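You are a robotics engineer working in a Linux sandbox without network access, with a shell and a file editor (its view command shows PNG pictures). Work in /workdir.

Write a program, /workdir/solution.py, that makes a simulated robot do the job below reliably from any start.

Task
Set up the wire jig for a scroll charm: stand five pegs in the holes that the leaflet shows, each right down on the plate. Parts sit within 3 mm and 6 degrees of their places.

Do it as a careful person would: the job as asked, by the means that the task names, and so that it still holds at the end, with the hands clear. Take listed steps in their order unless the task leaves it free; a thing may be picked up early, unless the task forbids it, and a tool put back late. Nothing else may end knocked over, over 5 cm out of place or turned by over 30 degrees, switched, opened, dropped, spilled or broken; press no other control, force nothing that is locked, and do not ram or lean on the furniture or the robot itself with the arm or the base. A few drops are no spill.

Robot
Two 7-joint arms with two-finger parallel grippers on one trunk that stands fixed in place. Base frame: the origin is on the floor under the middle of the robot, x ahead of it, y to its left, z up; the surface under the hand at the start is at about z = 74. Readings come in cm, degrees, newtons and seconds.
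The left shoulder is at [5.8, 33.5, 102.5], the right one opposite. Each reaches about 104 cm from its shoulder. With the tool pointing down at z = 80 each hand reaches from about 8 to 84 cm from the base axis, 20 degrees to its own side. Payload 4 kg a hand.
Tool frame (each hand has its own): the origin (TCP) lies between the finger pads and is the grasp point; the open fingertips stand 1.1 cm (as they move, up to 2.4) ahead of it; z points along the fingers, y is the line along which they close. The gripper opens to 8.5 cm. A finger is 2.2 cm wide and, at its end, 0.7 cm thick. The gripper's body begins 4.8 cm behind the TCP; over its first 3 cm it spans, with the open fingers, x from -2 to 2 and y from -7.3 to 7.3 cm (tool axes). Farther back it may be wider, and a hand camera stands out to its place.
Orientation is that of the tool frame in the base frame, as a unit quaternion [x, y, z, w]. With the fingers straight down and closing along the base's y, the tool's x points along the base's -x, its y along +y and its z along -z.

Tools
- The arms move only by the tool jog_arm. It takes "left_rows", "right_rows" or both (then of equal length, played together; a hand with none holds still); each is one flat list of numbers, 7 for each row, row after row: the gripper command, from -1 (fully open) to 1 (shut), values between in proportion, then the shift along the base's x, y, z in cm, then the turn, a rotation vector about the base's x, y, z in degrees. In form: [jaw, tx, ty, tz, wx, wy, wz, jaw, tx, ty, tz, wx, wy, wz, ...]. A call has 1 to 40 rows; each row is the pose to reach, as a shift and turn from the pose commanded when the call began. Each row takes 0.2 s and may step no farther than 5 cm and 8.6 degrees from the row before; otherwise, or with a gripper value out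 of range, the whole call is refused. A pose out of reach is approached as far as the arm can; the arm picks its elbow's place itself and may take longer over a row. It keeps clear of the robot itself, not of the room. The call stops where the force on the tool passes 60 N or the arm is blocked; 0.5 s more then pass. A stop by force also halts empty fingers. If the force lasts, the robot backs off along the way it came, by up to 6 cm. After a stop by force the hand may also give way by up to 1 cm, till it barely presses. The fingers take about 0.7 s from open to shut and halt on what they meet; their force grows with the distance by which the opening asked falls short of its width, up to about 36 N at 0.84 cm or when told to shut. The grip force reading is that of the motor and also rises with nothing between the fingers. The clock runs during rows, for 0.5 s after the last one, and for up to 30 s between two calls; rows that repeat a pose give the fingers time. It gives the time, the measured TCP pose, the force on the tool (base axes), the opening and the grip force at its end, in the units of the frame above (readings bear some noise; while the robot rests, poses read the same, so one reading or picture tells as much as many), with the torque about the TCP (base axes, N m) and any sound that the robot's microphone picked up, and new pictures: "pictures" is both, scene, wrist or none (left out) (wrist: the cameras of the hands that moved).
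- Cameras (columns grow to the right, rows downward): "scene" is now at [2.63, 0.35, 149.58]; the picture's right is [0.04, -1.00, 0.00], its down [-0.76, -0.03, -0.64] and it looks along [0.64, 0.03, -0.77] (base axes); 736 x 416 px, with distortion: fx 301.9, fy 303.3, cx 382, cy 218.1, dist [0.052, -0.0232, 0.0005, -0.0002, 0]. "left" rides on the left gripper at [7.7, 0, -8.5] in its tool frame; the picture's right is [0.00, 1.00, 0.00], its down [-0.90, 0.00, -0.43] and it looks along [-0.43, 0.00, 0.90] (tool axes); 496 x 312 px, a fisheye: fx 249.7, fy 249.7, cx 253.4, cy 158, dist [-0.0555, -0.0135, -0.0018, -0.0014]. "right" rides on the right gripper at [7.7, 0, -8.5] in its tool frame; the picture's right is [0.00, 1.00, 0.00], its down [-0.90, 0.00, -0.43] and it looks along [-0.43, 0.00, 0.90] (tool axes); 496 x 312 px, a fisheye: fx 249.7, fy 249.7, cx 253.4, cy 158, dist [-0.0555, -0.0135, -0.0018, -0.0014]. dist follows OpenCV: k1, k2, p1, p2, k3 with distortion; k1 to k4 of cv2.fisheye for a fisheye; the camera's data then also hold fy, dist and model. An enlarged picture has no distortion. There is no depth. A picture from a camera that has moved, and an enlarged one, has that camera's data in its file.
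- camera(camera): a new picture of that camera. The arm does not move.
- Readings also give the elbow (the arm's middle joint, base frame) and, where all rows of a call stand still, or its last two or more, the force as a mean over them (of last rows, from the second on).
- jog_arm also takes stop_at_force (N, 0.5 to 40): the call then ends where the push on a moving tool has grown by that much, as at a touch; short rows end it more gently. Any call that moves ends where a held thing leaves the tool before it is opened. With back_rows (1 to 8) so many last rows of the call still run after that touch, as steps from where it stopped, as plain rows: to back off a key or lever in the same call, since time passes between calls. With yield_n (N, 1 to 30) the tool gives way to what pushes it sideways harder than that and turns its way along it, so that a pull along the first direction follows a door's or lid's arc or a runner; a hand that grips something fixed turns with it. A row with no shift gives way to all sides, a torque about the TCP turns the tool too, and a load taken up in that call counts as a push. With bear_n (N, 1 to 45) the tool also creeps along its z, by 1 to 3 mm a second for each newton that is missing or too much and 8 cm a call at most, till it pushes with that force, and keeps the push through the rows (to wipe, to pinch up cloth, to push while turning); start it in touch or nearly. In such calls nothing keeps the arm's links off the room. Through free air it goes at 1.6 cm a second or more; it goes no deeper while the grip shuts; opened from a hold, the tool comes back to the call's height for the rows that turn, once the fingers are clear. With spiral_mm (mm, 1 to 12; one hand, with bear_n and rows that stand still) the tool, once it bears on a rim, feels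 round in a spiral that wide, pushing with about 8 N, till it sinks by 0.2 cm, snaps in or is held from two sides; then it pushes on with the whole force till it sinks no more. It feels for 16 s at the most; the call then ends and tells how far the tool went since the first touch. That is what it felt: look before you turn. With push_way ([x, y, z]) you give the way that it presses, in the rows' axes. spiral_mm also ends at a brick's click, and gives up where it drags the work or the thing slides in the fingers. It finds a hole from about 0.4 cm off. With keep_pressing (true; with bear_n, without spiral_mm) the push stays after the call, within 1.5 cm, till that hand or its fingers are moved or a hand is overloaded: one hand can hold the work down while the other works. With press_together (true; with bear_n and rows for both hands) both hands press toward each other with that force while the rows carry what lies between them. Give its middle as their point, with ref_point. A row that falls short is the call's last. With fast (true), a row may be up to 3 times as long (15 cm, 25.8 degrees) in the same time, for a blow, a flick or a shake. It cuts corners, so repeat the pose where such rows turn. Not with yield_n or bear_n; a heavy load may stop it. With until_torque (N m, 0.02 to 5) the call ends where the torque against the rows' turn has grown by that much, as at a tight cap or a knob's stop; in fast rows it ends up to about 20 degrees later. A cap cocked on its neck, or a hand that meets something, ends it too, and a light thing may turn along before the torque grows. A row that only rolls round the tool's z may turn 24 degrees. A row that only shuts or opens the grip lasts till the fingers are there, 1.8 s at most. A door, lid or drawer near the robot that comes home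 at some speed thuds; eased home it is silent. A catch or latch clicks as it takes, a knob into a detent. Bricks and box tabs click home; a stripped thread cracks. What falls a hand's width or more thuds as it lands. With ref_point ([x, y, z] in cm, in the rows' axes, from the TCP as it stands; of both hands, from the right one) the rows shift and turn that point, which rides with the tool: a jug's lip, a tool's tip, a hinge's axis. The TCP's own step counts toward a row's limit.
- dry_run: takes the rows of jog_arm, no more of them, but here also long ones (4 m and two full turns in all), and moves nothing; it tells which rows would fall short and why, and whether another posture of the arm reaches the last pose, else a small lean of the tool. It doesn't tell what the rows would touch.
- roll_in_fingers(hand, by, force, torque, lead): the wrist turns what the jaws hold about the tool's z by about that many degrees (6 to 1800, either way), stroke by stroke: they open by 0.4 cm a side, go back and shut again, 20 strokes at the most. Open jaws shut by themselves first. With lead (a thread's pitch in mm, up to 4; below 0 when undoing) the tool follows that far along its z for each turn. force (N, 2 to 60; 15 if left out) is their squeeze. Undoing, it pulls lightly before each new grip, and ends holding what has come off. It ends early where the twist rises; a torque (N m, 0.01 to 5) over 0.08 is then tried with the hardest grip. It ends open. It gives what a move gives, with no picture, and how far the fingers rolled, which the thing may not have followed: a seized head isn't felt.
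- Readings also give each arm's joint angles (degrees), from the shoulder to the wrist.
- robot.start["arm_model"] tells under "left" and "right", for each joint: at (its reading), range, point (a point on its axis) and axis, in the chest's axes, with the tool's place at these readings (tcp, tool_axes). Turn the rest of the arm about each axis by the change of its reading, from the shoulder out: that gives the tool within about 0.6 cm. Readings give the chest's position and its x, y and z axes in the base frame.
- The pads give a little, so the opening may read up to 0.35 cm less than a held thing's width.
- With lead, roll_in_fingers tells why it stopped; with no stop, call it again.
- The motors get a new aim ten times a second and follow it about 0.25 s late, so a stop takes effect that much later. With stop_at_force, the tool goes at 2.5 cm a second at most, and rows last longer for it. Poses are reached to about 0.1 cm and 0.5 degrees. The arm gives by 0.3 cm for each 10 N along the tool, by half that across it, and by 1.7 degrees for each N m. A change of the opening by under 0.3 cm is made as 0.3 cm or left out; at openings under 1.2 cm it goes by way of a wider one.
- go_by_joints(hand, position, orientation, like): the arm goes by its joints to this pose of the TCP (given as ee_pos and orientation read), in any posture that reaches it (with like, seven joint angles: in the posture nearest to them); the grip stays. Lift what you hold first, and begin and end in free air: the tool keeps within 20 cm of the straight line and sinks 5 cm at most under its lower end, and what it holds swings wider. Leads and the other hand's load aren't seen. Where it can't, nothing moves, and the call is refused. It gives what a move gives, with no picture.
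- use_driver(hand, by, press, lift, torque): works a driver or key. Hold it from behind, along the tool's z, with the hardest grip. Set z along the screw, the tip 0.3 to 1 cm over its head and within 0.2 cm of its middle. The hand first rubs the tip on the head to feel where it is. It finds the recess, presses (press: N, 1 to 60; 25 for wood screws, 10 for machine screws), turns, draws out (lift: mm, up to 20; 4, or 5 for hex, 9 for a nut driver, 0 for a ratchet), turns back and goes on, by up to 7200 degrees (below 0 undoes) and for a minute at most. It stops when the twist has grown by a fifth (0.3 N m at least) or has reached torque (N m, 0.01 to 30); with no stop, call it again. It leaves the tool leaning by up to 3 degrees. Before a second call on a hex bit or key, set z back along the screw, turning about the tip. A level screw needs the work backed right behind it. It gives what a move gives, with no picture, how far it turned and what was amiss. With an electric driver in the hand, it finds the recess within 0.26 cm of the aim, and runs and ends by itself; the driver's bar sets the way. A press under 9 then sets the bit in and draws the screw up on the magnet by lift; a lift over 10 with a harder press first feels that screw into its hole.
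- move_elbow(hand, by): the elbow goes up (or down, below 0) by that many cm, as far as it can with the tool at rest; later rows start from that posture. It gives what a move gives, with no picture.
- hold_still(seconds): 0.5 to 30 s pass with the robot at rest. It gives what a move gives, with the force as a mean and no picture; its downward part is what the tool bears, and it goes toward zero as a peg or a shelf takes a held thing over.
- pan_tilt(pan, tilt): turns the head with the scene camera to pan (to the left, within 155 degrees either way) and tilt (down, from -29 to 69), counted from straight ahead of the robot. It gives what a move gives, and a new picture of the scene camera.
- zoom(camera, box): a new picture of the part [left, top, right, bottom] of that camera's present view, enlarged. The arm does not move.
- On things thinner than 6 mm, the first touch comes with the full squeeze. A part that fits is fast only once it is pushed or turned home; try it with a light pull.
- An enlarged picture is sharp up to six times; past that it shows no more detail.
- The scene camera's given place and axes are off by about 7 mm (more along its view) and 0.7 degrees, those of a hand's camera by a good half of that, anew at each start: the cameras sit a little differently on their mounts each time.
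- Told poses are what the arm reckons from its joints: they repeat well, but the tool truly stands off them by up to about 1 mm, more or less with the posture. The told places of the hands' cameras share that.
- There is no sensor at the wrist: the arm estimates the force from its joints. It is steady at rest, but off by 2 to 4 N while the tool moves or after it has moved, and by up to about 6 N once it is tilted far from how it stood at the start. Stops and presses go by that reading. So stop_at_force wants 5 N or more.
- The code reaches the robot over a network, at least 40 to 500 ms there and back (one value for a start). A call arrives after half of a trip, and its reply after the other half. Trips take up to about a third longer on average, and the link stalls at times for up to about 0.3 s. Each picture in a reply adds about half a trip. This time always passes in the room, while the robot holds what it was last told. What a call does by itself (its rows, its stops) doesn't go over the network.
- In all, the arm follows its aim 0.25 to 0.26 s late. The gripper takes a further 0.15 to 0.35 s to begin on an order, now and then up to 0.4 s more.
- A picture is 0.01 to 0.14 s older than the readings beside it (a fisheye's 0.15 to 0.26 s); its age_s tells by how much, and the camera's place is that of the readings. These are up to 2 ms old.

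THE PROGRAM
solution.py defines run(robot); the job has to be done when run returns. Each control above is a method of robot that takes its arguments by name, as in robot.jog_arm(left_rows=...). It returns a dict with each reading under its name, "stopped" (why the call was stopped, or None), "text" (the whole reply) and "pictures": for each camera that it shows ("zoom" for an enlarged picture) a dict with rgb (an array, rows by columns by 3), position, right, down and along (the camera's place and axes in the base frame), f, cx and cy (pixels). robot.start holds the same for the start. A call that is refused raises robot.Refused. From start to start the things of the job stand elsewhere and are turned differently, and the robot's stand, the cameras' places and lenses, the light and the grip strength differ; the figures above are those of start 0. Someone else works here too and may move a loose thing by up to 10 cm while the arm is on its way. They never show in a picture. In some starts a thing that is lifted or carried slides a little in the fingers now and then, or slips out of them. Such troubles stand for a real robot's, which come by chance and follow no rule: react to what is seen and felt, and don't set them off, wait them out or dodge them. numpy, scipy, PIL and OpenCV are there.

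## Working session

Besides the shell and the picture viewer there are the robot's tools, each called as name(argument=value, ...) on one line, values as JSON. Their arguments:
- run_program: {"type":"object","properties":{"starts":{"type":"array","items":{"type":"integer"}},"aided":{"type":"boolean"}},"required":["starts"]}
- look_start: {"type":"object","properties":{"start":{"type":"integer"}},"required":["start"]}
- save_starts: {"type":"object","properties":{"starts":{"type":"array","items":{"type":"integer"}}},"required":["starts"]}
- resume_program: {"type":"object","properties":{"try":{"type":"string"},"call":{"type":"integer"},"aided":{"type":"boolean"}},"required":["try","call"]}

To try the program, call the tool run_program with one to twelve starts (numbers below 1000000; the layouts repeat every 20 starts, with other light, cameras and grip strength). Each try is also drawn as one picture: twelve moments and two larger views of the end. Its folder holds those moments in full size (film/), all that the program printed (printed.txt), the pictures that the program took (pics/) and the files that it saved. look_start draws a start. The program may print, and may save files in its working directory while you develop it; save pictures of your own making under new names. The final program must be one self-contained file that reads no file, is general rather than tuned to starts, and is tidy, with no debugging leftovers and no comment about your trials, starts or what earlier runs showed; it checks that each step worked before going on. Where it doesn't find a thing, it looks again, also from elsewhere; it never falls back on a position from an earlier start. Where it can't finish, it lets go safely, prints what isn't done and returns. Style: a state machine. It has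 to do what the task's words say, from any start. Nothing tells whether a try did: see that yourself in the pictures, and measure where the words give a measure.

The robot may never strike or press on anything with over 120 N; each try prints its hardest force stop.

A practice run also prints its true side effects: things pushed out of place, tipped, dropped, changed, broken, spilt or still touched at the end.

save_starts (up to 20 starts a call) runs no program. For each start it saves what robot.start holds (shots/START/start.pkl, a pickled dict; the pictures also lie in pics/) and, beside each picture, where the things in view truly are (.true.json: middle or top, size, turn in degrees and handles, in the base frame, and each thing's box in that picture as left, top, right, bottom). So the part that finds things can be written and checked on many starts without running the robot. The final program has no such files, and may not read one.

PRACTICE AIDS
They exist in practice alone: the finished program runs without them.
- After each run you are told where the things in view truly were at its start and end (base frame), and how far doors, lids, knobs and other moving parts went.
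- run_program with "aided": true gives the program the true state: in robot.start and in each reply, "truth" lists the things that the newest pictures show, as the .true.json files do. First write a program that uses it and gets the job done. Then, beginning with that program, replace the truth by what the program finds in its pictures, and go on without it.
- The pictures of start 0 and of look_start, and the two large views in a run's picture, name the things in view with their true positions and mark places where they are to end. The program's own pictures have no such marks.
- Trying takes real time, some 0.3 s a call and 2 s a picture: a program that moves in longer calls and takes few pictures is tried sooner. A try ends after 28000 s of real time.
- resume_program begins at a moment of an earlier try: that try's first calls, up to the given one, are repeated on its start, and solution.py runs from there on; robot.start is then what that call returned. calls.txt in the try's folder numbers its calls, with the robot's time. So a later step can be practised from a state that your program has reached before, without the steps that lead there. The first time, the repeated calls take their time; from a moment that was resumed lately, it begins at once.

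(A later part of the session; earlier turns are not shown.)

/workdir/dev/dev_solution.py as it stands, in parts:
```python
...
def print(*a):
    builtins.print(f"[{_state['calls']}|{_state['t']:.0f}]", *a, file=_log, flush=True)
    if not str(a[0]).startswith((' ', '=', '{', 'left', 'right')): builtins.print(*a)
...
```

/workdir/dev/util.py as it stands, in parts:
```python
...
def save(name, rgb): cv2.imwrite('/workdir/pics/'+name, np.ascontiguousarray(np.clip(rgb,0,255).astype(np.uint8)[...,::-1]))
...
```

```bash
cd /workdir/dev; cat p1_view.py p2_hand.py; cat wall.py; ls /workdir/runs/021_start13/pics | head -50
```

```text
from functools import lru_cache

import cv2
import numpy as np
from numpy.lib.stride_tricks import sliding_window_view
from scipy.optimize import least_squares
from scipy.spatial import cKDTree
from scipy.spatial.transform import Rotation

UP = np.array([0.0, 0.0, 1.0])
TABLE = 74.0
GRID, PEG_COUNT = 5, 5
NODES = np.array([(col, row) for row in range(GRID) for col in range(GRID)], float)


def unit(v):
    v = np.asarray(v, float)
    return v / np.linalg.norm(v, axis=-1, keepdims=True)


def wrap(degrees):
    return (degrees + 180) % 360 - 180


def heading_of(v):
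    return float(np.degrees(np.arctan2(v[1], v[0])))


def turn(vector_deg):
    return Rotation.from_rotvec(np.radians(vector_deg)).as_matrix()


def turn_between(a, b):
    """Rotation vector (degrees, base axes) that takes the axes a to the axes b."""
    return np.degrees(Rotation.from_matrix(b @ a.T).as_rotvec())


class View:
    """A picture with its camera; `mount` corrects the camera's told place and axes."""

    def __init__(self, picture, mount=None):
        self.rgb = np.asarray(picture["rgb"])
        self.fx, self.fy = picture["f"], picture.get("fy", picture["f"])
        self.cx, self.cy = picture["cx"], picture["cy"]
        self.model, self.dist = picture.get("model"), picture.get("dist")
        axes = np.array([picture["right"], picture["down"], picture["along"]], float).T
        self.told_axes = Rotation.from_matrix(axes).as_matrix()
        self.told_place = np.array(picture["position"], float)
        self.remount(np.zeros(6) if mount is None else mount)

    def remount(self, mount):
        self.place = self.told_place + self.told_axes @ mount[:3]
        self.axes = self.told_axes @ turn(mount[3:])

    def project(self, points):
        c = (np.asarray(points, float) - self.place) @ self.axes
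        if self.model == "fisheye":
            r = np.maximum(np.hypot(c[..., 0], c[..., 1]), 1e-9)
            a = np.minimum(np.arctan2(r, c[..., 2]), 1.35)
            k = self.dist
            gain = a * (1 + k[0] * a**2 + k[1] * a**4 + k[2] * a**6 + k[3] * a**8) / r
            x, y = c[..., 0] * gain, c[..., 1] * gain
        else:
            depth = np.maximum(c[..., 2], 1e-3)
            x, y = c[..., 0] / depth, c[..., 1] / depth
            if self.model:
                k1, k2, p1, p2, k3 = self.dist
                s = np.minimum(x * x + y * y, 2.5)
                gain = 1 + k1 * s + k2 * s**2 + k3 * s**3
                x, y = (x * gain + 2 * p1 * x * y + p2 * (s + 2 * x * x),
                        y * gain + p1 * (s + 2 * y * y) + 2 * p2 * x * y)
        return np.stack([self.cx + self.fx * x, self.cy + self.fy * y], -1)

    def rays(self, pixels):
        p = np.asarray(pixels, float)
        xy = np.stack([(p[..., 0] - self.cx) / self.fx, (p[..., 1] - self.cy) / self.fy], -1)
        if self.model:
            undo = cv2.fisheye.undistortPoints if self.model == "fisheye" else cv2.undistortPoints
            xy = undo(xy.reshape(-1, 1, 2), np.eye(3), np.array(self.dist, float)).reshape(xy.shape)
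        return unit(np.concatenate([xy, np.ones_like(xy[..., :1])], -1) @ self.axes.T)

    def on_level(self, pixels, z):
        rays = self.rays(pixels)
        return self.place + rays * ((z - self.place[2]) / np.minimum(rays[..., 2:], -1e-3))

    def scale(self, point):
        """Pixels per cm at a point."""
        return self.fx / max((np.asarray(point) - self.place) @ self.axes[:, 2], 1.0)

    def holds(self, pixels, margin=0):
        h, w = self.rgb.shape[:2]
        p = np.asarray(pixels)
        return ((p[..., 0] >= margin) & (p[..., 0] <= w - 1 - margin)
                & (p[..., 1] >= margin) & (p[..., 1] <= h - 1 - margin))


def sample(image, pixels):
    """Interpolated picture values at an array of pixel places."""
    p = np.asarray(pixels, np.float32)
    maps = p if p.ndim == 3 else p.reshape(1, -1, 2)
    out = cv2.remap(np.asarray(image, np.float32), maps, None, cv2.INTER_LINEAR,
                    borderMode=cv2.BORDER_REPLICATE)
    return out.reshape(p.shape[:-1] + image.shape[2:])


def disc(radius):
    size = 2 * max(int(round(radius)), 1) + 1
    return cv2.getStructuringElement(cv2.MORPH_ELLIPSE, (size, size))


def warp(homography, points):
    p = np.asarray(points, float)
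    return cv2.perspectiveTransform(p.reshape(-1, 1, 2), homography).reshape(p.shape)


def dark_dots(rgb, radius):
    """Middles of small, solid, dark ellipses of roughly this radius in pixels."""
    grey = cv2.GaussianBlur(rgb.astype(np.float32).mean(2), (0, 0), max(0.15 * radius, 0.6))
    size = 2 * int(1.9 * radius + 1) + 1
    ground = cv2.morphologyEx(grey, cv2.MORPH_CLOSE, np.ones((size, size), np.uint8))
    depth = 1 - grey / np.maximum(ground, 1)
    count, labels, stats, _ = cv2.connectedComponentsWithStats((depth > 0.25).astype(np.uint8))
    dots = []
    for i in range(1, count):
        x, y, w, h, area = stats[i]
        if not 0.5 * radius**2 < area < 9 * radius**2 or max(w, h) > 4 * radius + 2:
            continue
        if x < 2 or y < 2 or x + w > rgb.shape[1] - 2 or y + h > rgb.shape[0] - 2:
            continue
        rows, cols = np.nonzero(labels[y:y + h, x:x + w] == i)
        spread = np.linalg.eigvalsh(np.cov(np.stack([cols, rows]), bias=True) + np.eye(2) / 12)
        if area < 0.92 * 4 * np.pi * np.sqrt(spread.prod()) or spread[1] > 12 * spread[0]:
            continue
        weight = depth[y + rows, x + cols]
        weight = np.minimum(weight, 0.7 * weight.max()) - 0.24
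        if weight.min() > 0:
            dots.append([x + np.average(cols, weights=weight), y + np.average(rows, weights=weight)])
    return np.array(dots).reshape(-1, 2)


def lattices(dots, least):
    """Homographies from (column, row) to pixels of the 5 x 5 grids among the dots."""
    found, used = [], np.zeros(len(dots), bool)
    if len(dots) < least:
        return found
    tree = cKDTree(dots)
    span = np.array([(i, j) for i in range(-4, 5) for j in range(-4, 5)], float)
    for seed in range(len(dots)):
        if used[seed]:
            continue
        steps = dots[tree.query(dots[seed], 5)[1][1:]] - dots[seed]
        a = steps[0]
        across = [s for s in steps[1:] if abs(unit(s) @ unit(a)) < 0.5]
        if not across:
            continue
        b = across[0]
        if a[0] * b[1] - a[1] * b[0] > 0:
            a, b = b, a
        fit = np.array([[a[0], b[0], dots[seed, 0]], [a[1], b[1], dots[seed, 1]], [0, 0, 1]])
        step = np.linalg.norm(steps[0])
        for reach, slack in ((1, 0.18), (2, 0.18), (3, 0.14), (4, 0.1), (4, 0.06)):
            nodes = span[np.abs(span).max(1) <= reach]
            miss, index = tree.query(warp(fit, nodes))
            nodes, index = nodes[miss < slack * step], index[miss < slack * step]
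            fit = cv2.findHomography(nodes, dots[index])[0] if len(nodes) >= 6 else None
            if fit is None:
                break
        if fit is None:
            continue
        inside = [((nodes >= low) & (nodes < low + GRID)).all(1) for low in NODES - 4]
        counts = np.sum(inside, 1)
        best = int(counts.argmax())
        if counts[best] >= least and (counts == counts[best]).sum() == 1:
            used[index] = True
            found.append(cv2.findHomography(nodes[inside[best]] - NODES[best] + 4, dots[index[inside[best]]])[0])
    return found


def marked_lattices(rgb, radii, least):
    """Grids with a red corner mark, numbered so that hole A1 is next to the mark."""
    quarter = np.array([[0, -1, GRID - 1], [1, 0, 0], [0, 0, 1]], float)
    patch = np.mgrid[-1.1:-0.5:7j, -1.1:-0.5:7j].reshape(2, -1).T
    found = []
    for radius in radii:
        for fit in lattices(dark_dots(rgb, radius), least):
            turns = [fit @ np.linalg.matrix_power(quarter, k) for k in range(4)]
            colours = [sample(rgb, warp(t, patch)) + 1 for t in turns]
            red = [np.mean(c[:, 0] > 1.9 * c[:, 1:].max(1)) for c in colours]
            fit = turns[int(np.argmax(red))]
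            known = any(np.abs(warp(fit, NODES) - warp(f, NODES)).max() < 5 for f in found)
            if max(red) > 0.15 and not known:
                found.append(fit)
    return found


HIGH = 83.3  # At this height of the TCP, the hand and a held peg pass over all pegs.
POSTURE = [-57, 20, -57, 101, 18, 69, 155]  # A parked arm, elbow up and out, with room in every joint.


def tool_axes(yaw, lean):
    """Fingers down, leaning `lean` degrees away from the camera's side, turned by `yaw`."""
    return turn([0, 0, yaw]) @ turn([0, -lean, 0]) @ np.diag([-1.0, 1.0, -1.0])


def fingertip(gap):
    """How far the fingertips stand ahead of the TCP at this opening."""
    return float(np.interp(gap, [0, 3, 5, 7, 8.5], [2.4, 2.35, 2.1, 1.65, 1.1]))


def jaw_for(gap):
    return float(np.clip(1 - gap / 4.25, -1, 1))


@lru_cache
def hand_points(gap, spare):
    """Points all over the gripper, its camera and the wrist, in the tool frame, as it opens from gap by spare."""
    inner, outer, tip = gap / 2, (gap + spare) / 2, fingertip(gap)
    parts = [((-1.1, inner, tip - 3.7), (1.1, outer + 0.7, tip), 0.6),
             ((-0.8, outer + 1.0, tip - 4.0), (0.8, outer + 1.3, tip - 0.6), 0.8),
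             ((-1.5, inner, tip - 5.4), (1.5, outer + 3.0, tip - 3.9), 1.5),
             ((-2.0, 0.0, -8.0), (2.0, outer + 4.4, -4.8), 1.7),
             ((-5.5, 0.0, -12.0), (9.0, 1.6, -7.9), 1.7),
             ((-3.8, 0.0, -16.0), (3.8, 3.2, -10.0), 2.0)]
    half = np.concatenate([np.reshape(np.meshgrid(*[np.linspace(a, b, int(np.ceil((b - a) / step)) + 1)
                                                    for a, b in zip(low, high)]), (3, -1)).T
                           for low, high, step in parts])
    return np.concatenate([half, half * [1, -1, 1]])


def zoom_on(robot, camera, view, point, half_wide, half_high):
    """An enlarged picture that reaches so many cm to each side of a point."""
    h, w = view.rgb.shape[:2]
    half = np.array([half_wide, half_high]) * view.fx / np.linalg.norm(point - view.place)
    half = np.clip(half, 15, [w / 2 - 1, h / 2 - 1])
    middle = np.clip(view.project(point), half, np.array([w - 1, h - 1]) - half)
    box = [int(round(v)) for v in (*(middle - half), *(middle + half))]
    return robot.zoom(camera=camera, box=box)["pictures"]["zoom"]


class Head:
    """The scene camera."""

    def __init__(self, robot):
        self.robot = robot
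        self.mount = np.zeros(6)

    def aim(self, pan, tilt):
        self.lens = View(self.robot.pan_tilt(pan=pan, tilt=tilt)["pictures"]["scene"])
        self.light = table_light(self.lens)

    def zoom(self, point, half):
        return View(zoom_on(self.robot, "scene", self.lens, point, half, 0.56 * half), self.mount)


class Hand:
    """One arm with its gripper and camera. `grip` is the held peg in the tool frame."""

    def __init__(self, robot, name):
        self.robot, self.name = robot, name
        self.side = 1 if name == "left" else -1
        self.jaw, self.grip, self.jig = -1.0, None, None
        self.mount, self.centre = np.zeros(6), np.zeros(3)
        self.note(robot.start)
        self.lens = View(robot.start["pictures"][name])
        self.light = table_light(self.lens)
        self.eye = (self.lens.told_place - self.place) @ self.axes
        self.eye_axes = self.axes.T @ self.lens.told_axes

    def note(self, reply):
        self.axes = Rotation.from_quat(reply[self.name + "_orientation"]).as_matrix()
        self.place = reply[self.name + "_ee_pos"] + self.axes @ self.centre
        self.joints = np.array(reply[self.name + "_joint angles"], float)
        self.gap = reply[self.name + "_finger_gap"]
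        self.stopped = reply.get("stopped")
        if self.stopped: print('   stop', self.name, self.place, self.gap, self.stopped[:110])  #DBG

    def jog(self, rows, **options):
        flat = [float(v) for row in rows for v in row]
        self.note(self.robot.jog_arm(**{self.name + "_rows": flat}, **options))
        return not self.stopped

    def row(self, place, axes):
        return np.array([*(place - self.place), *turn_between(self.axes, axes)])

    def move(self, place, axes=None, step=3.0, **options):
        """Go along a straight line, starting and ending gently; False if the move was stopped."""
        whole = self.row(place, self.axes if axes is None else axes)
        count = 1.3 * max(np.linalg.norm(whole[:3]) / step, np.linalg.norm(whole[3:]) / 7.5, 0.5)
        t = np.linspace(0, 1, min(int(np.ceil(count)), 39) + 1)[1:]
        shares = [*(0.5 * t + 0.5 * t * t * (3 - 2 * t)), 1.0]
        return self.jog([[self.jaw, *(share * whole)] for share in shares], **options)

    def rise(self, by, step=1.5):
        return self.move(self.place + by * UP, step=step)

    def go_high(self):
        if self.place[2] < HIGH - 0.2:
            self.rise(HIGH - self.place[2])

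    def set_gap(self, gap):
        self.jaw = jaw_for(gap)
        self.jog([[self.jaw, 0, 0, 0, 0, 0, 0]] * 2)

    def yaw_of(self, axes):
        """The yaw of a tool's axes, counted so that the wrist need not pass its stop."""
        return wrap(heading_of(axes[:, 1]) - 90 - 128 * self.side) + 128 * self.side

    def route(self, place, axes):
        """Poses that lead over everything on the table to a pose; big turns are made well short of the leaflet."""
        start, end = self.yaw_of(self.axes), self.yaw_of(axes)
        poses = [(np.maximum(self.place, [-np.inf, -np.inf, HIGH]), self.axes)]
        if abs(end - start) > 70:
            clear = np.array([63, 18 * self.side, HIGH + (0.2 if self.grip else 5)])
            poses += [(clear, tool_axes(yaw, 0)) for yaw in np.linspace(start, end, int(abs(end - start) // 110) + 2)]
        return poses + [(np.maximum(place, [-np.inf, -np.inf, HIGH]), axes), (np.asarray(place, float), axes)]

    def travel(self, place, axes):
        """Follow the route to a pose; False if the hand was stopped."""
        for waypoint, way_axes in self.route(place, axes):
            there = np.abs(self.row(waypoint, way_axes)) < [0.2, 0.2, 0.2, 0.8, 0.8, 0.8]
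            if not there.all() and not self.move(waypoint, way_axes):
                return False
        return True

    def reaches(self, place, axes):
        """Whether the arm can follow the route to a pose."""
        rows, last = [], np.zeros(3)
        for pose in self.route(place, axes):
            shift, spin = np.split(self.row(*pose), 2)
            last = min(spin, spin - 360 * unit(spin + 1e-9), key=lambda s: np.linalg.norm(s - last))
            rows += [self.jaw, *map(float, shift), *map(float, last)]
        try:
            text = self.robot.dry_run(**{self.name + "_rows": rows})["text"]
        except self.robot.Refused:
            print('   dry refused')  #DBG
            return False
        if "fall short" in text: print(f'   dry {self.name} yaw {self.yaw_of(axes):.0f} lean {np.degrees(np.arctan2(-axes[2, 0], -axes[2, 2])):.0f}', place, text[27:200])  #DBG
        return "fall short" not in text

    def park(self):
        """Stand aside in the usual posture, out of the other hand's way and the head's view."""
        place, axes = np.array([42.0, 42.0 * self.side, 100.0]), tool_axes(20 * self.side, 0)
        if np.linalg.norm(self.place - place) < 2:
            return
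        if not self.travel(place, axes):
            self.rise(8)
            self.travel(place, axes)
        if np.abs(self.joints - POSTURE).max() > 45 and self.place[2] > 95:
            print('   posture', self.name, self.joints)  #DBG
            try:
                self.note(self.robot.go_by_joints(hand=self.name, position=place.tolist(), like=POSTURE,
                                                  orientation=Rotation.from_matrix(axes).as_quat().tolist()))
            except self.robot.Refused:
                print(f"The {self.name} arm works on in the posture that it has.")

    def facing(self, point, yaw, lean, distance):
        """The pose at which the camera looks at a point from this far."""
        axes = tool_axes(yaw, lean)
        return point - axes @ (self.eye + distance * self.eye_axes[:, 2]), axes

    def face(self, point, yaw, lean, distance):
        self.go_high()
        self.jaw = -1.0
        self.travel(*self.facing(point, yaw, lean, distance))

    def seen(self, picture):
        """A view of this hand's camera. Its place is steadier than the readings, so take the pose from it."""
        view = View(picture, self.mount)
        self.axes = view.told_axes @ self.eye_axes.T
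        self.place = view.told_place - self.axes @ self.eye
        return view

    def look(self):
        return self.seen(self.robot.camera(camera=self.name)["pictures"][self.name])

    def zoom(self, point, half):
        self.lens.told_place = self.place + self.axes @ self.eye
        self.lens.told_axes = self.axes @ self.eye_axes
        self.lens.remount(self.mount)
        return self.seen(zoom_on(self.robot, self.name, self.lens, point, half, half))

    def prepared(self, view, colour):
        """A view just taken, made ready for fitting a peg, leaving out what the fingers hide."""
        return PegPicture(view, colour, self.light, (self.place, self.axes, self.gap))

    def picture(self, colour, point, half):
        return self.prepared(self.zoom(point, half), colour)

    def held(self):
        return self.grip.out_of(self.place, self.axes)

    def recentre(self, off):
        """The camera sees the middle between the fingers this far along the tool's y: count from there."""
        shift = np.array([0, off, 0])
        self.centre, self.eye, self.place = self.centre + shift, self.eye - shift, self.place + self.axes @ shift
        self.grip.foot -= shift


_carry, _choose, _outlooks, _insert = Job.carry, Job.choose_grasp, Job.outlooks, Job.insert
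_done = set()
def carry(self):
    hand = self.hand
    if self.colour in _done or self.colour in ('blue', 'red') or not can_set(hand.grip): return _carry(self)
    _done.add(self.colour)
    rng = np.random.default_rng(int(abs(hand.mount[0] * 1e5)) + len(_done))
    pts = hand_points(round(self.grasp.width, 1), 1.0)
    boxes = self.room.boxes[:-2] + self.room.boxes[-1:]
    for _ in range(400):
        mid, hd, half, top = boxes[rng.integers(len(boxes))]
        k, sg = rng.integers(2), rng.choice([-1, 1])
        local = np.zeros(3); local[k] = sg * (half[k] - 0.1 + hand.grip.radius + 0.12); local[1 - k] = rng.uniform(-1, 1) * (half[1 - k] - 1)
        spot = np.array([*mid, TABLE]) + turn([0, 0, hd]) @ local
        axes = tool_axes(hd + 90 * (1 - k) + 180 * rng.integers(2), -60)
        place = spot + (hand.grip.radius + 0.1) * UP - axes @ hand.grip.middle()
        while self.room.clearance(pts @ axes.T + place) < 0.15: place = place + 0.1 * UP
        if place[2] < 79 and 53 < spot[0] < 74 and hand.reaches(place, axes):
            hand.travel(place, axes)
            print('   TEST WALL', spot, place)
            hand.set_gap(self.grasp.width + 1.0)
            return self.lost
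    return _carry(self)
Job.carry = carry
def choose_grasp(self):
    if self.colour == 'green' and 'room' not in _done and self.peg.tilt() > 45:
        _done.add('room'); return self.make_room
    return _choose(self)
Job.choose_grasp = choose_grasp
def outlooks(self, point, lean):
    for camera in _outlooks(self, point, lean):
        if camera is not self.head:
            print('   TEST outlook', camera.name); yield camera
Job.outlooks = outlooks
def insert(self):
    if 'refuse' not in _done:
        _done.add('refuse'); self.hand.jog([[1, 0, 0, 30, 0, 0, 0]])
    return _insert(self)
Job.insert = insert
000_left.json
000_left.png
000_right.json
000_right.png
000_scene.json
000_scene.png
004_scene.json
004_scene.png
005_scene.json
005_scene.png
006_scene.json
006_scene.png
007_scene.json
007_scene.png
009_left.json
009_left.png
011_zoom.json
011_zoom.png
012_zoom.json
012_zoom.png
016_right.json
016_right.png
017_zoom.json
017_zoom.png
019_zoom.json
019_zoom.png
```

```bash
cd /workdir/dev; cat p4_jig.py; python3 -c "
from PIL import Image
import glob
fs=[f'/workdir/runs/021_start13/pics/{n}.png' for n in ['009_left','011_zoom','012_zoom','016_right','017_zoom','019_zoom']]
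ims=[Image.open(f).convert('RGB') for f in fs]
print([i.size for i in ims])
W=500;H=400
m=Image.new('RGB',(3*W,2*H))
for k,i in enumerate(ims):
    i=i.copy(); i.thumbnail((W,H)); m.paste(i,((k%3)*W,(k//3)*H))
m.save('/workdir/pics/m.png')
"
```

```text
PITCH, HOLE_RADIUS, PLATE_TOP = 2.2, 0.25, TABLE + 2.4
PLATE_HALF, BASE_HALF, PLATE_THICKNESS = (6.8, 6.8), (7.4, 9.5), 1.2


class Jig:
    """The plate: the middle of its top, and the heading in which its rows count up."""

    def __init__(self, middle, heading):
        self.middle, self.heading = np.array(middle, float), heading

    def holes(self, nodes=NODES):
        n = (np.asarray(nodes, float) - GRID // 2) * PITCH
        local = np.stack([n[..., 1], -n[..., 0], 0 * n[..., 0]], -1)
        return self.middle + local @ turn([0, 0, self.heading]).T

    def boxes(self):
        """The plate and the base under it: middle, heading, half sizes and top."""
        return [(self.middle[:2], self.heading, np.array(half), self.middle[2] - down)
                for half, down in ((PLATE_HALF, 0.0), (BASE_HALF, PLATE_THICKNESS))]

    def dots(self, view):
        return dark_dots(view.rgb, HOLE_RADIUS * view.scale(self.middle))

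    def whole_grid(self, view):
        """Numbers and pixels of the holes, in a picture that shows the grid from side to side."""
        dots = self.dots(view)
        if len(dots) == 0:
            return None
        flat = view.on_level(dots, self.middle[2])[:, :2]
        for fit in lattices(flat, 14):
            shift = warp(fit, NODES[12]) - self.middle[:2]
            miss, index = cKDTree(flat).query(self.holes()[:, :2] + shift)
            seen = miss < 0.6
            if seen.sum() >= 14:
                return np.nonzero(seen)[0], dots[index[seen]]
        return None

    def offset_in(self, view):
        """By how much a close picture shows the plate off its known place, or None."""
        dots, holes = self.dots(view), self.holes()
        if len(dots) < 3:
            return None
        offset = np.zeros(3)
        for slack in (0.35, 0.1, 0.04):
            miss, index = cKDTree(dots).query(view.project(holes + offset))
            seen = miss < slack * view.scale(self.middle)
            if seen.sum() < 3:
                return None
            offset = least_squares(lambda d: np.append(view.project(holes[seen] + d) - dots[index[seen]], d * 3),
                                   offset, loss="soft_l1", f_scale=0.4).x
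        return offset


def find_jig(view):
    """The real plate in a picture: a level, square grid with the right pitch."""
    radius = HOLE_RADIUS * view.scale(view.on_level(np.array(view.rgb.shape[1::-1]) / 2, TABLE))
    for fit in marked_lattices(view.rgb, (0.9 * radius, 0.65 * radius), 16):
        holes = view.on_level(warp(fit, NODES), PLATE_TOP).reshape(GRID, GRID, 3)
        rows = (holes[-1] - holes[0]).mean(0) / (GRID - 1)
        columns = (holes[:, -1] - holes[:, 0]).mean(0) / (GRID - 1)
        if np.linalg.norm(rows + np.cross(columns, UP)) < 0.2 and abs(np.linalg.norm(rows) - PITCH) < 0.15:
            return Jig(holes.mean((0, 1)), heading_of(rows))
    return None


def calibrate(sights, jig, jig_known=False):
    """The camera's mount and the plate's place that explain all sights of the holes; the error in pixels."""
    start = np.array([0, 0, 0, 0, 0, 0, *jig.middle[:2], PLATE_TOP, jig.heading])
    firmness = [1] * 6 + [300] * 4 if jig_known else [7] * 6 + [0, 0, 300, 0]

    def misses(x):
        holes = Jig(x[6:9], x[9]).holes()
        out = []
        for view, numbers, pixels in sights:
            view.remount(x[:6])
            out.append((view.project(holes[numbers]) - pixels).ravel())
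        return np.concatenate(out + [(x - start) * firmness])

    fit = least_squares(misses, start)
    return fit.x[:6], Jig(fit.x[6:9], fit.x[9]), float(np.sqrt(np.mean(fit.fun[:-10]**2)))


def drawing_spots(view, light, distance):
    """Pixels round which small patches of the pegs' colours crowd, the most crowded first."""
    smooth = cv2.GaussianBlur(view.rgb.astype(np.float32), (0, 0), 0.8)
    cm = view.fx / distance
    patches = np.array([middle for colour in KIT if colour != "black"
                        for middle, area in blobs(likeness(smooth, colour, light) > 0.5)
                        if 0.2 * cm**2 < area < 7 * cm**2]).reshape(-1, 2)
    spots = []
    while len(patches) >= 3:
        near = np.linalg.norm(patches[:, None] - patches, axis=2) < 5.5 * cm
        crowd = near[near.sum(1).argmax()]
        if crowd.sum() < 3:
            break
        spots.append((patches[crowd].min(0) + patches[crowd].max(0)) / 2)
        patches = patches[~crowd]
    return spots


def sheet_patches(view, fit, light, low, high):
    """Solid patches of each peg colour on a part of the leaflet: (colour, middle, size), in hole pitches."""
    step = 0.04
    grid = np.stack(np.meshgrid(np.arange(low[0], high[0], step), np.arange(low[1], high[1], step)), -1)
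    flat = cv2.GaussianBlur(sample(view.rgb, warp(fit, grid)), (0, 0), 1.0)
    patches = []
    for colour in KIT:
        mask = cv2.morphologyEx((likeness(flat, colour, light) > 0.4).astype(np.uint8), cv2.MORPH_OPEN, disc(4.4))
        count, _, stats, middles = cv2.connectedComponentsWithStats(mask)
        for i in range(1, count):
            if stats[i, 4] > 0.6 * stats[i, 2] * stats[i, 3]:
                patches.append((colour, np.array(low) + step * middles[i], step * stats[i, 2:4]))
    return patches


def read_top_view(view, fit, light):
    """{colour: (column, row)} if this grid is the leaflet's view from above, where pegs are discs on holes."""
    pattern = {}
    for colour, middle, size in sheet_patches(view, fit, light, (-0.8, -0.8), (GRID - 0.2, GRID - 0.2)):
        node = np.round(middle)
        if np.abs(middle - node).max() < 0.12 and np.abs(size - KIT[colour][0] / PITCH).max() < 0.25:
            pattern[colour] = (int(node[0]), int(node[1]))
    return pattern if len(set(pattern.values())) == len(pattern) == PEG_COUNT else None


def read_steps(view, fit, light, pattern):
    """The pegs in the order of the row of part icons that heads the leaflet's steps, or None."""
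    icons = [(colour, middle) for colour, middle, size in sheet_patches(view, fit, light, (-18, 7), (10, 17))
             if colour in pattern and 1.0 < size[1] < 1.9 and 0.4 < size[0] < 1.6]
    for _, (_, level) in sorted(icons, key=lambda icon: -icon[1][1]):
        row = [(middle[0], colour) for colour, middle in icons if abs(middle[1] - level) < 0.4]
        order = [colour for x, colour in sorted(row)]
        if sorted(order) == sorted(pattern):
            return order
    return None


def read_leaflet(camera, point):
    """The hole of each peg, in the order of the leaflet's steps, and whether that order could be read."""
    wide = camera.zoom(point, 42)
    distance = np.linalg.norm(point - wide.place)
    for pixel in sorted(drawing_spots(wide, camera.light, distance), key=lambda p: wide.rays(p)[2])[:4]:
        close = camera.zoom(wide.place + distance * wide.rays(pixel), 20)
        for fit in marked_lattices(close.rgb, np.array([0.15, 0.21]) * close.fx / distance, 15):
            pattern = read_top_view(close, fit, camera.light)
            if pattern:
                whole = cv2.findHomography(NODES, wide.project(close.place + close.rays(warp(fit, NODES))))[0]
                order = read_steps(wide, whole, camera.light, pattern)
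                return {colour: pattern[colour] for colour in order or pattern}, bool(order)
    return {}, False
[(496, 312), (496, 496), (496, 496), (496, 312), (496, 496), (496, 496)]
```

View /workdir/pics/m.png

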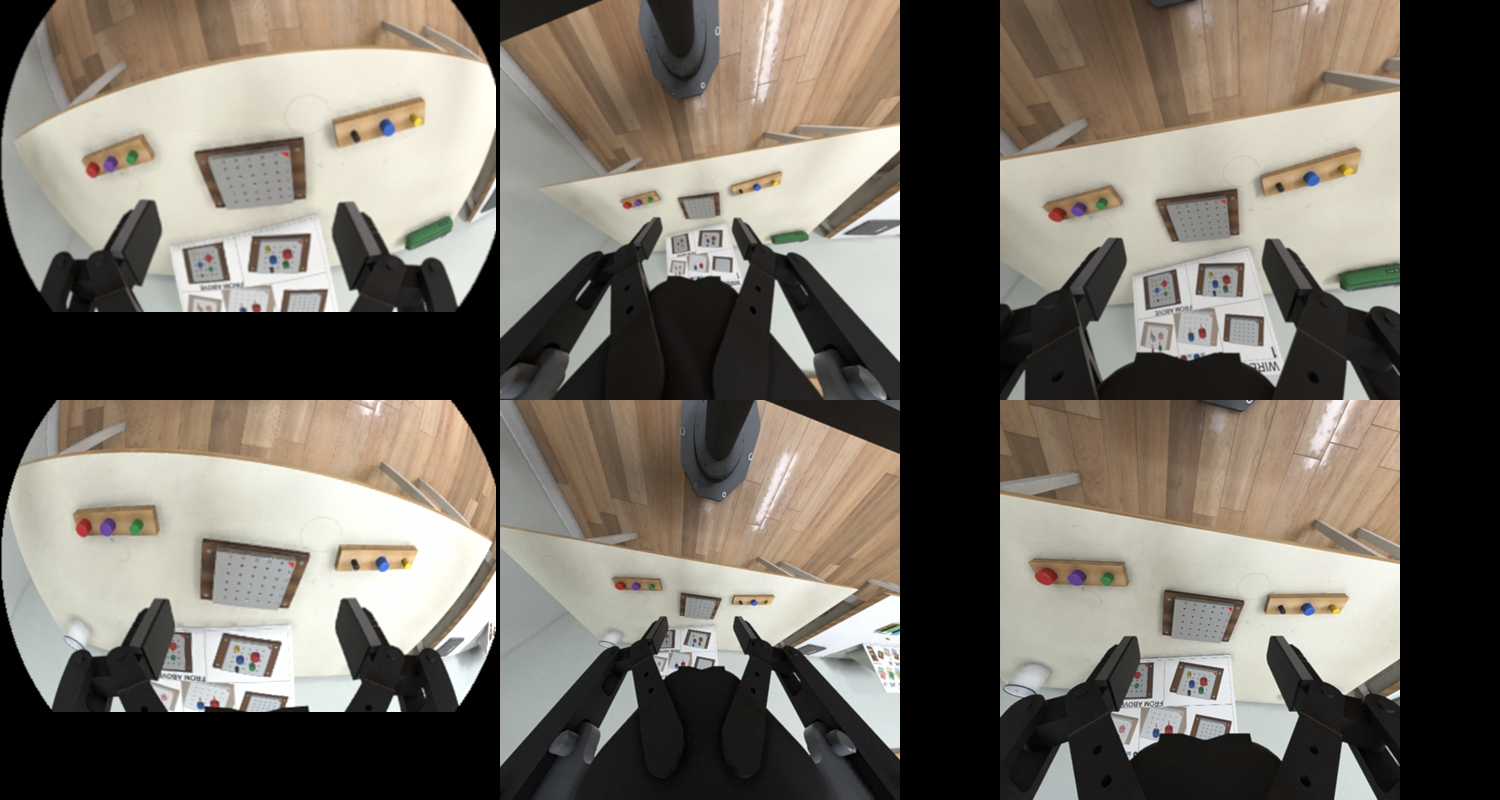

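```bash
cd /workdir/dev; ls /workdir/runs/021_start15/pics/*.png | xargs -n1 basename | tr '\n' ' '; python3 -c "
from PIL import Image
import glob
fs=[f for f in sorted(glob.glob('/workdir/runs/021_start15/pics/*.png')) if 'scene' not in f and '000' not in f][-6:]
ims=[Image.open(f).convert('RGB') for f in fs]
print(fs)
W=500;H=400
m=Image.new('RGB',(3*W,2*H))
for k,i in enumerate(ims):
    i=i.copy(); i.thumbnail((W,H)); m.paste(i,((k%3)*W,(k//3)*H))
m.save('/workdir/pics/m.png')
"
```

```text
000_left.png 000_right.png 000_scene.png 005_scene.png 006_scene.png 007_scene.png 008_scene.png 010_left.png 011_zoom.png 012_zoom.png 015_scene.png 016_scene.png 017_scene.png 018_scene.png 020_left.png 021_zoom.png 022_zoom.png 023_zoom.png 025_zoom.png 026_zoom.png 030_right.png 031_zoom.png 032_zoom.png ['/workdir/runs/021_start15/pics/023_zoom.png', '/workdir/runs/021_start15/pics/025_zoom.png', '/workdir/runs/021_start15/pics/026_zoom.png', '/workdir/runs/021_start15/pics/030_right.png', '/workdir/runs/021_start15/pics/031_zoom.png', '/workdir/runs/021_start15/pics/032_zoom.png']
```

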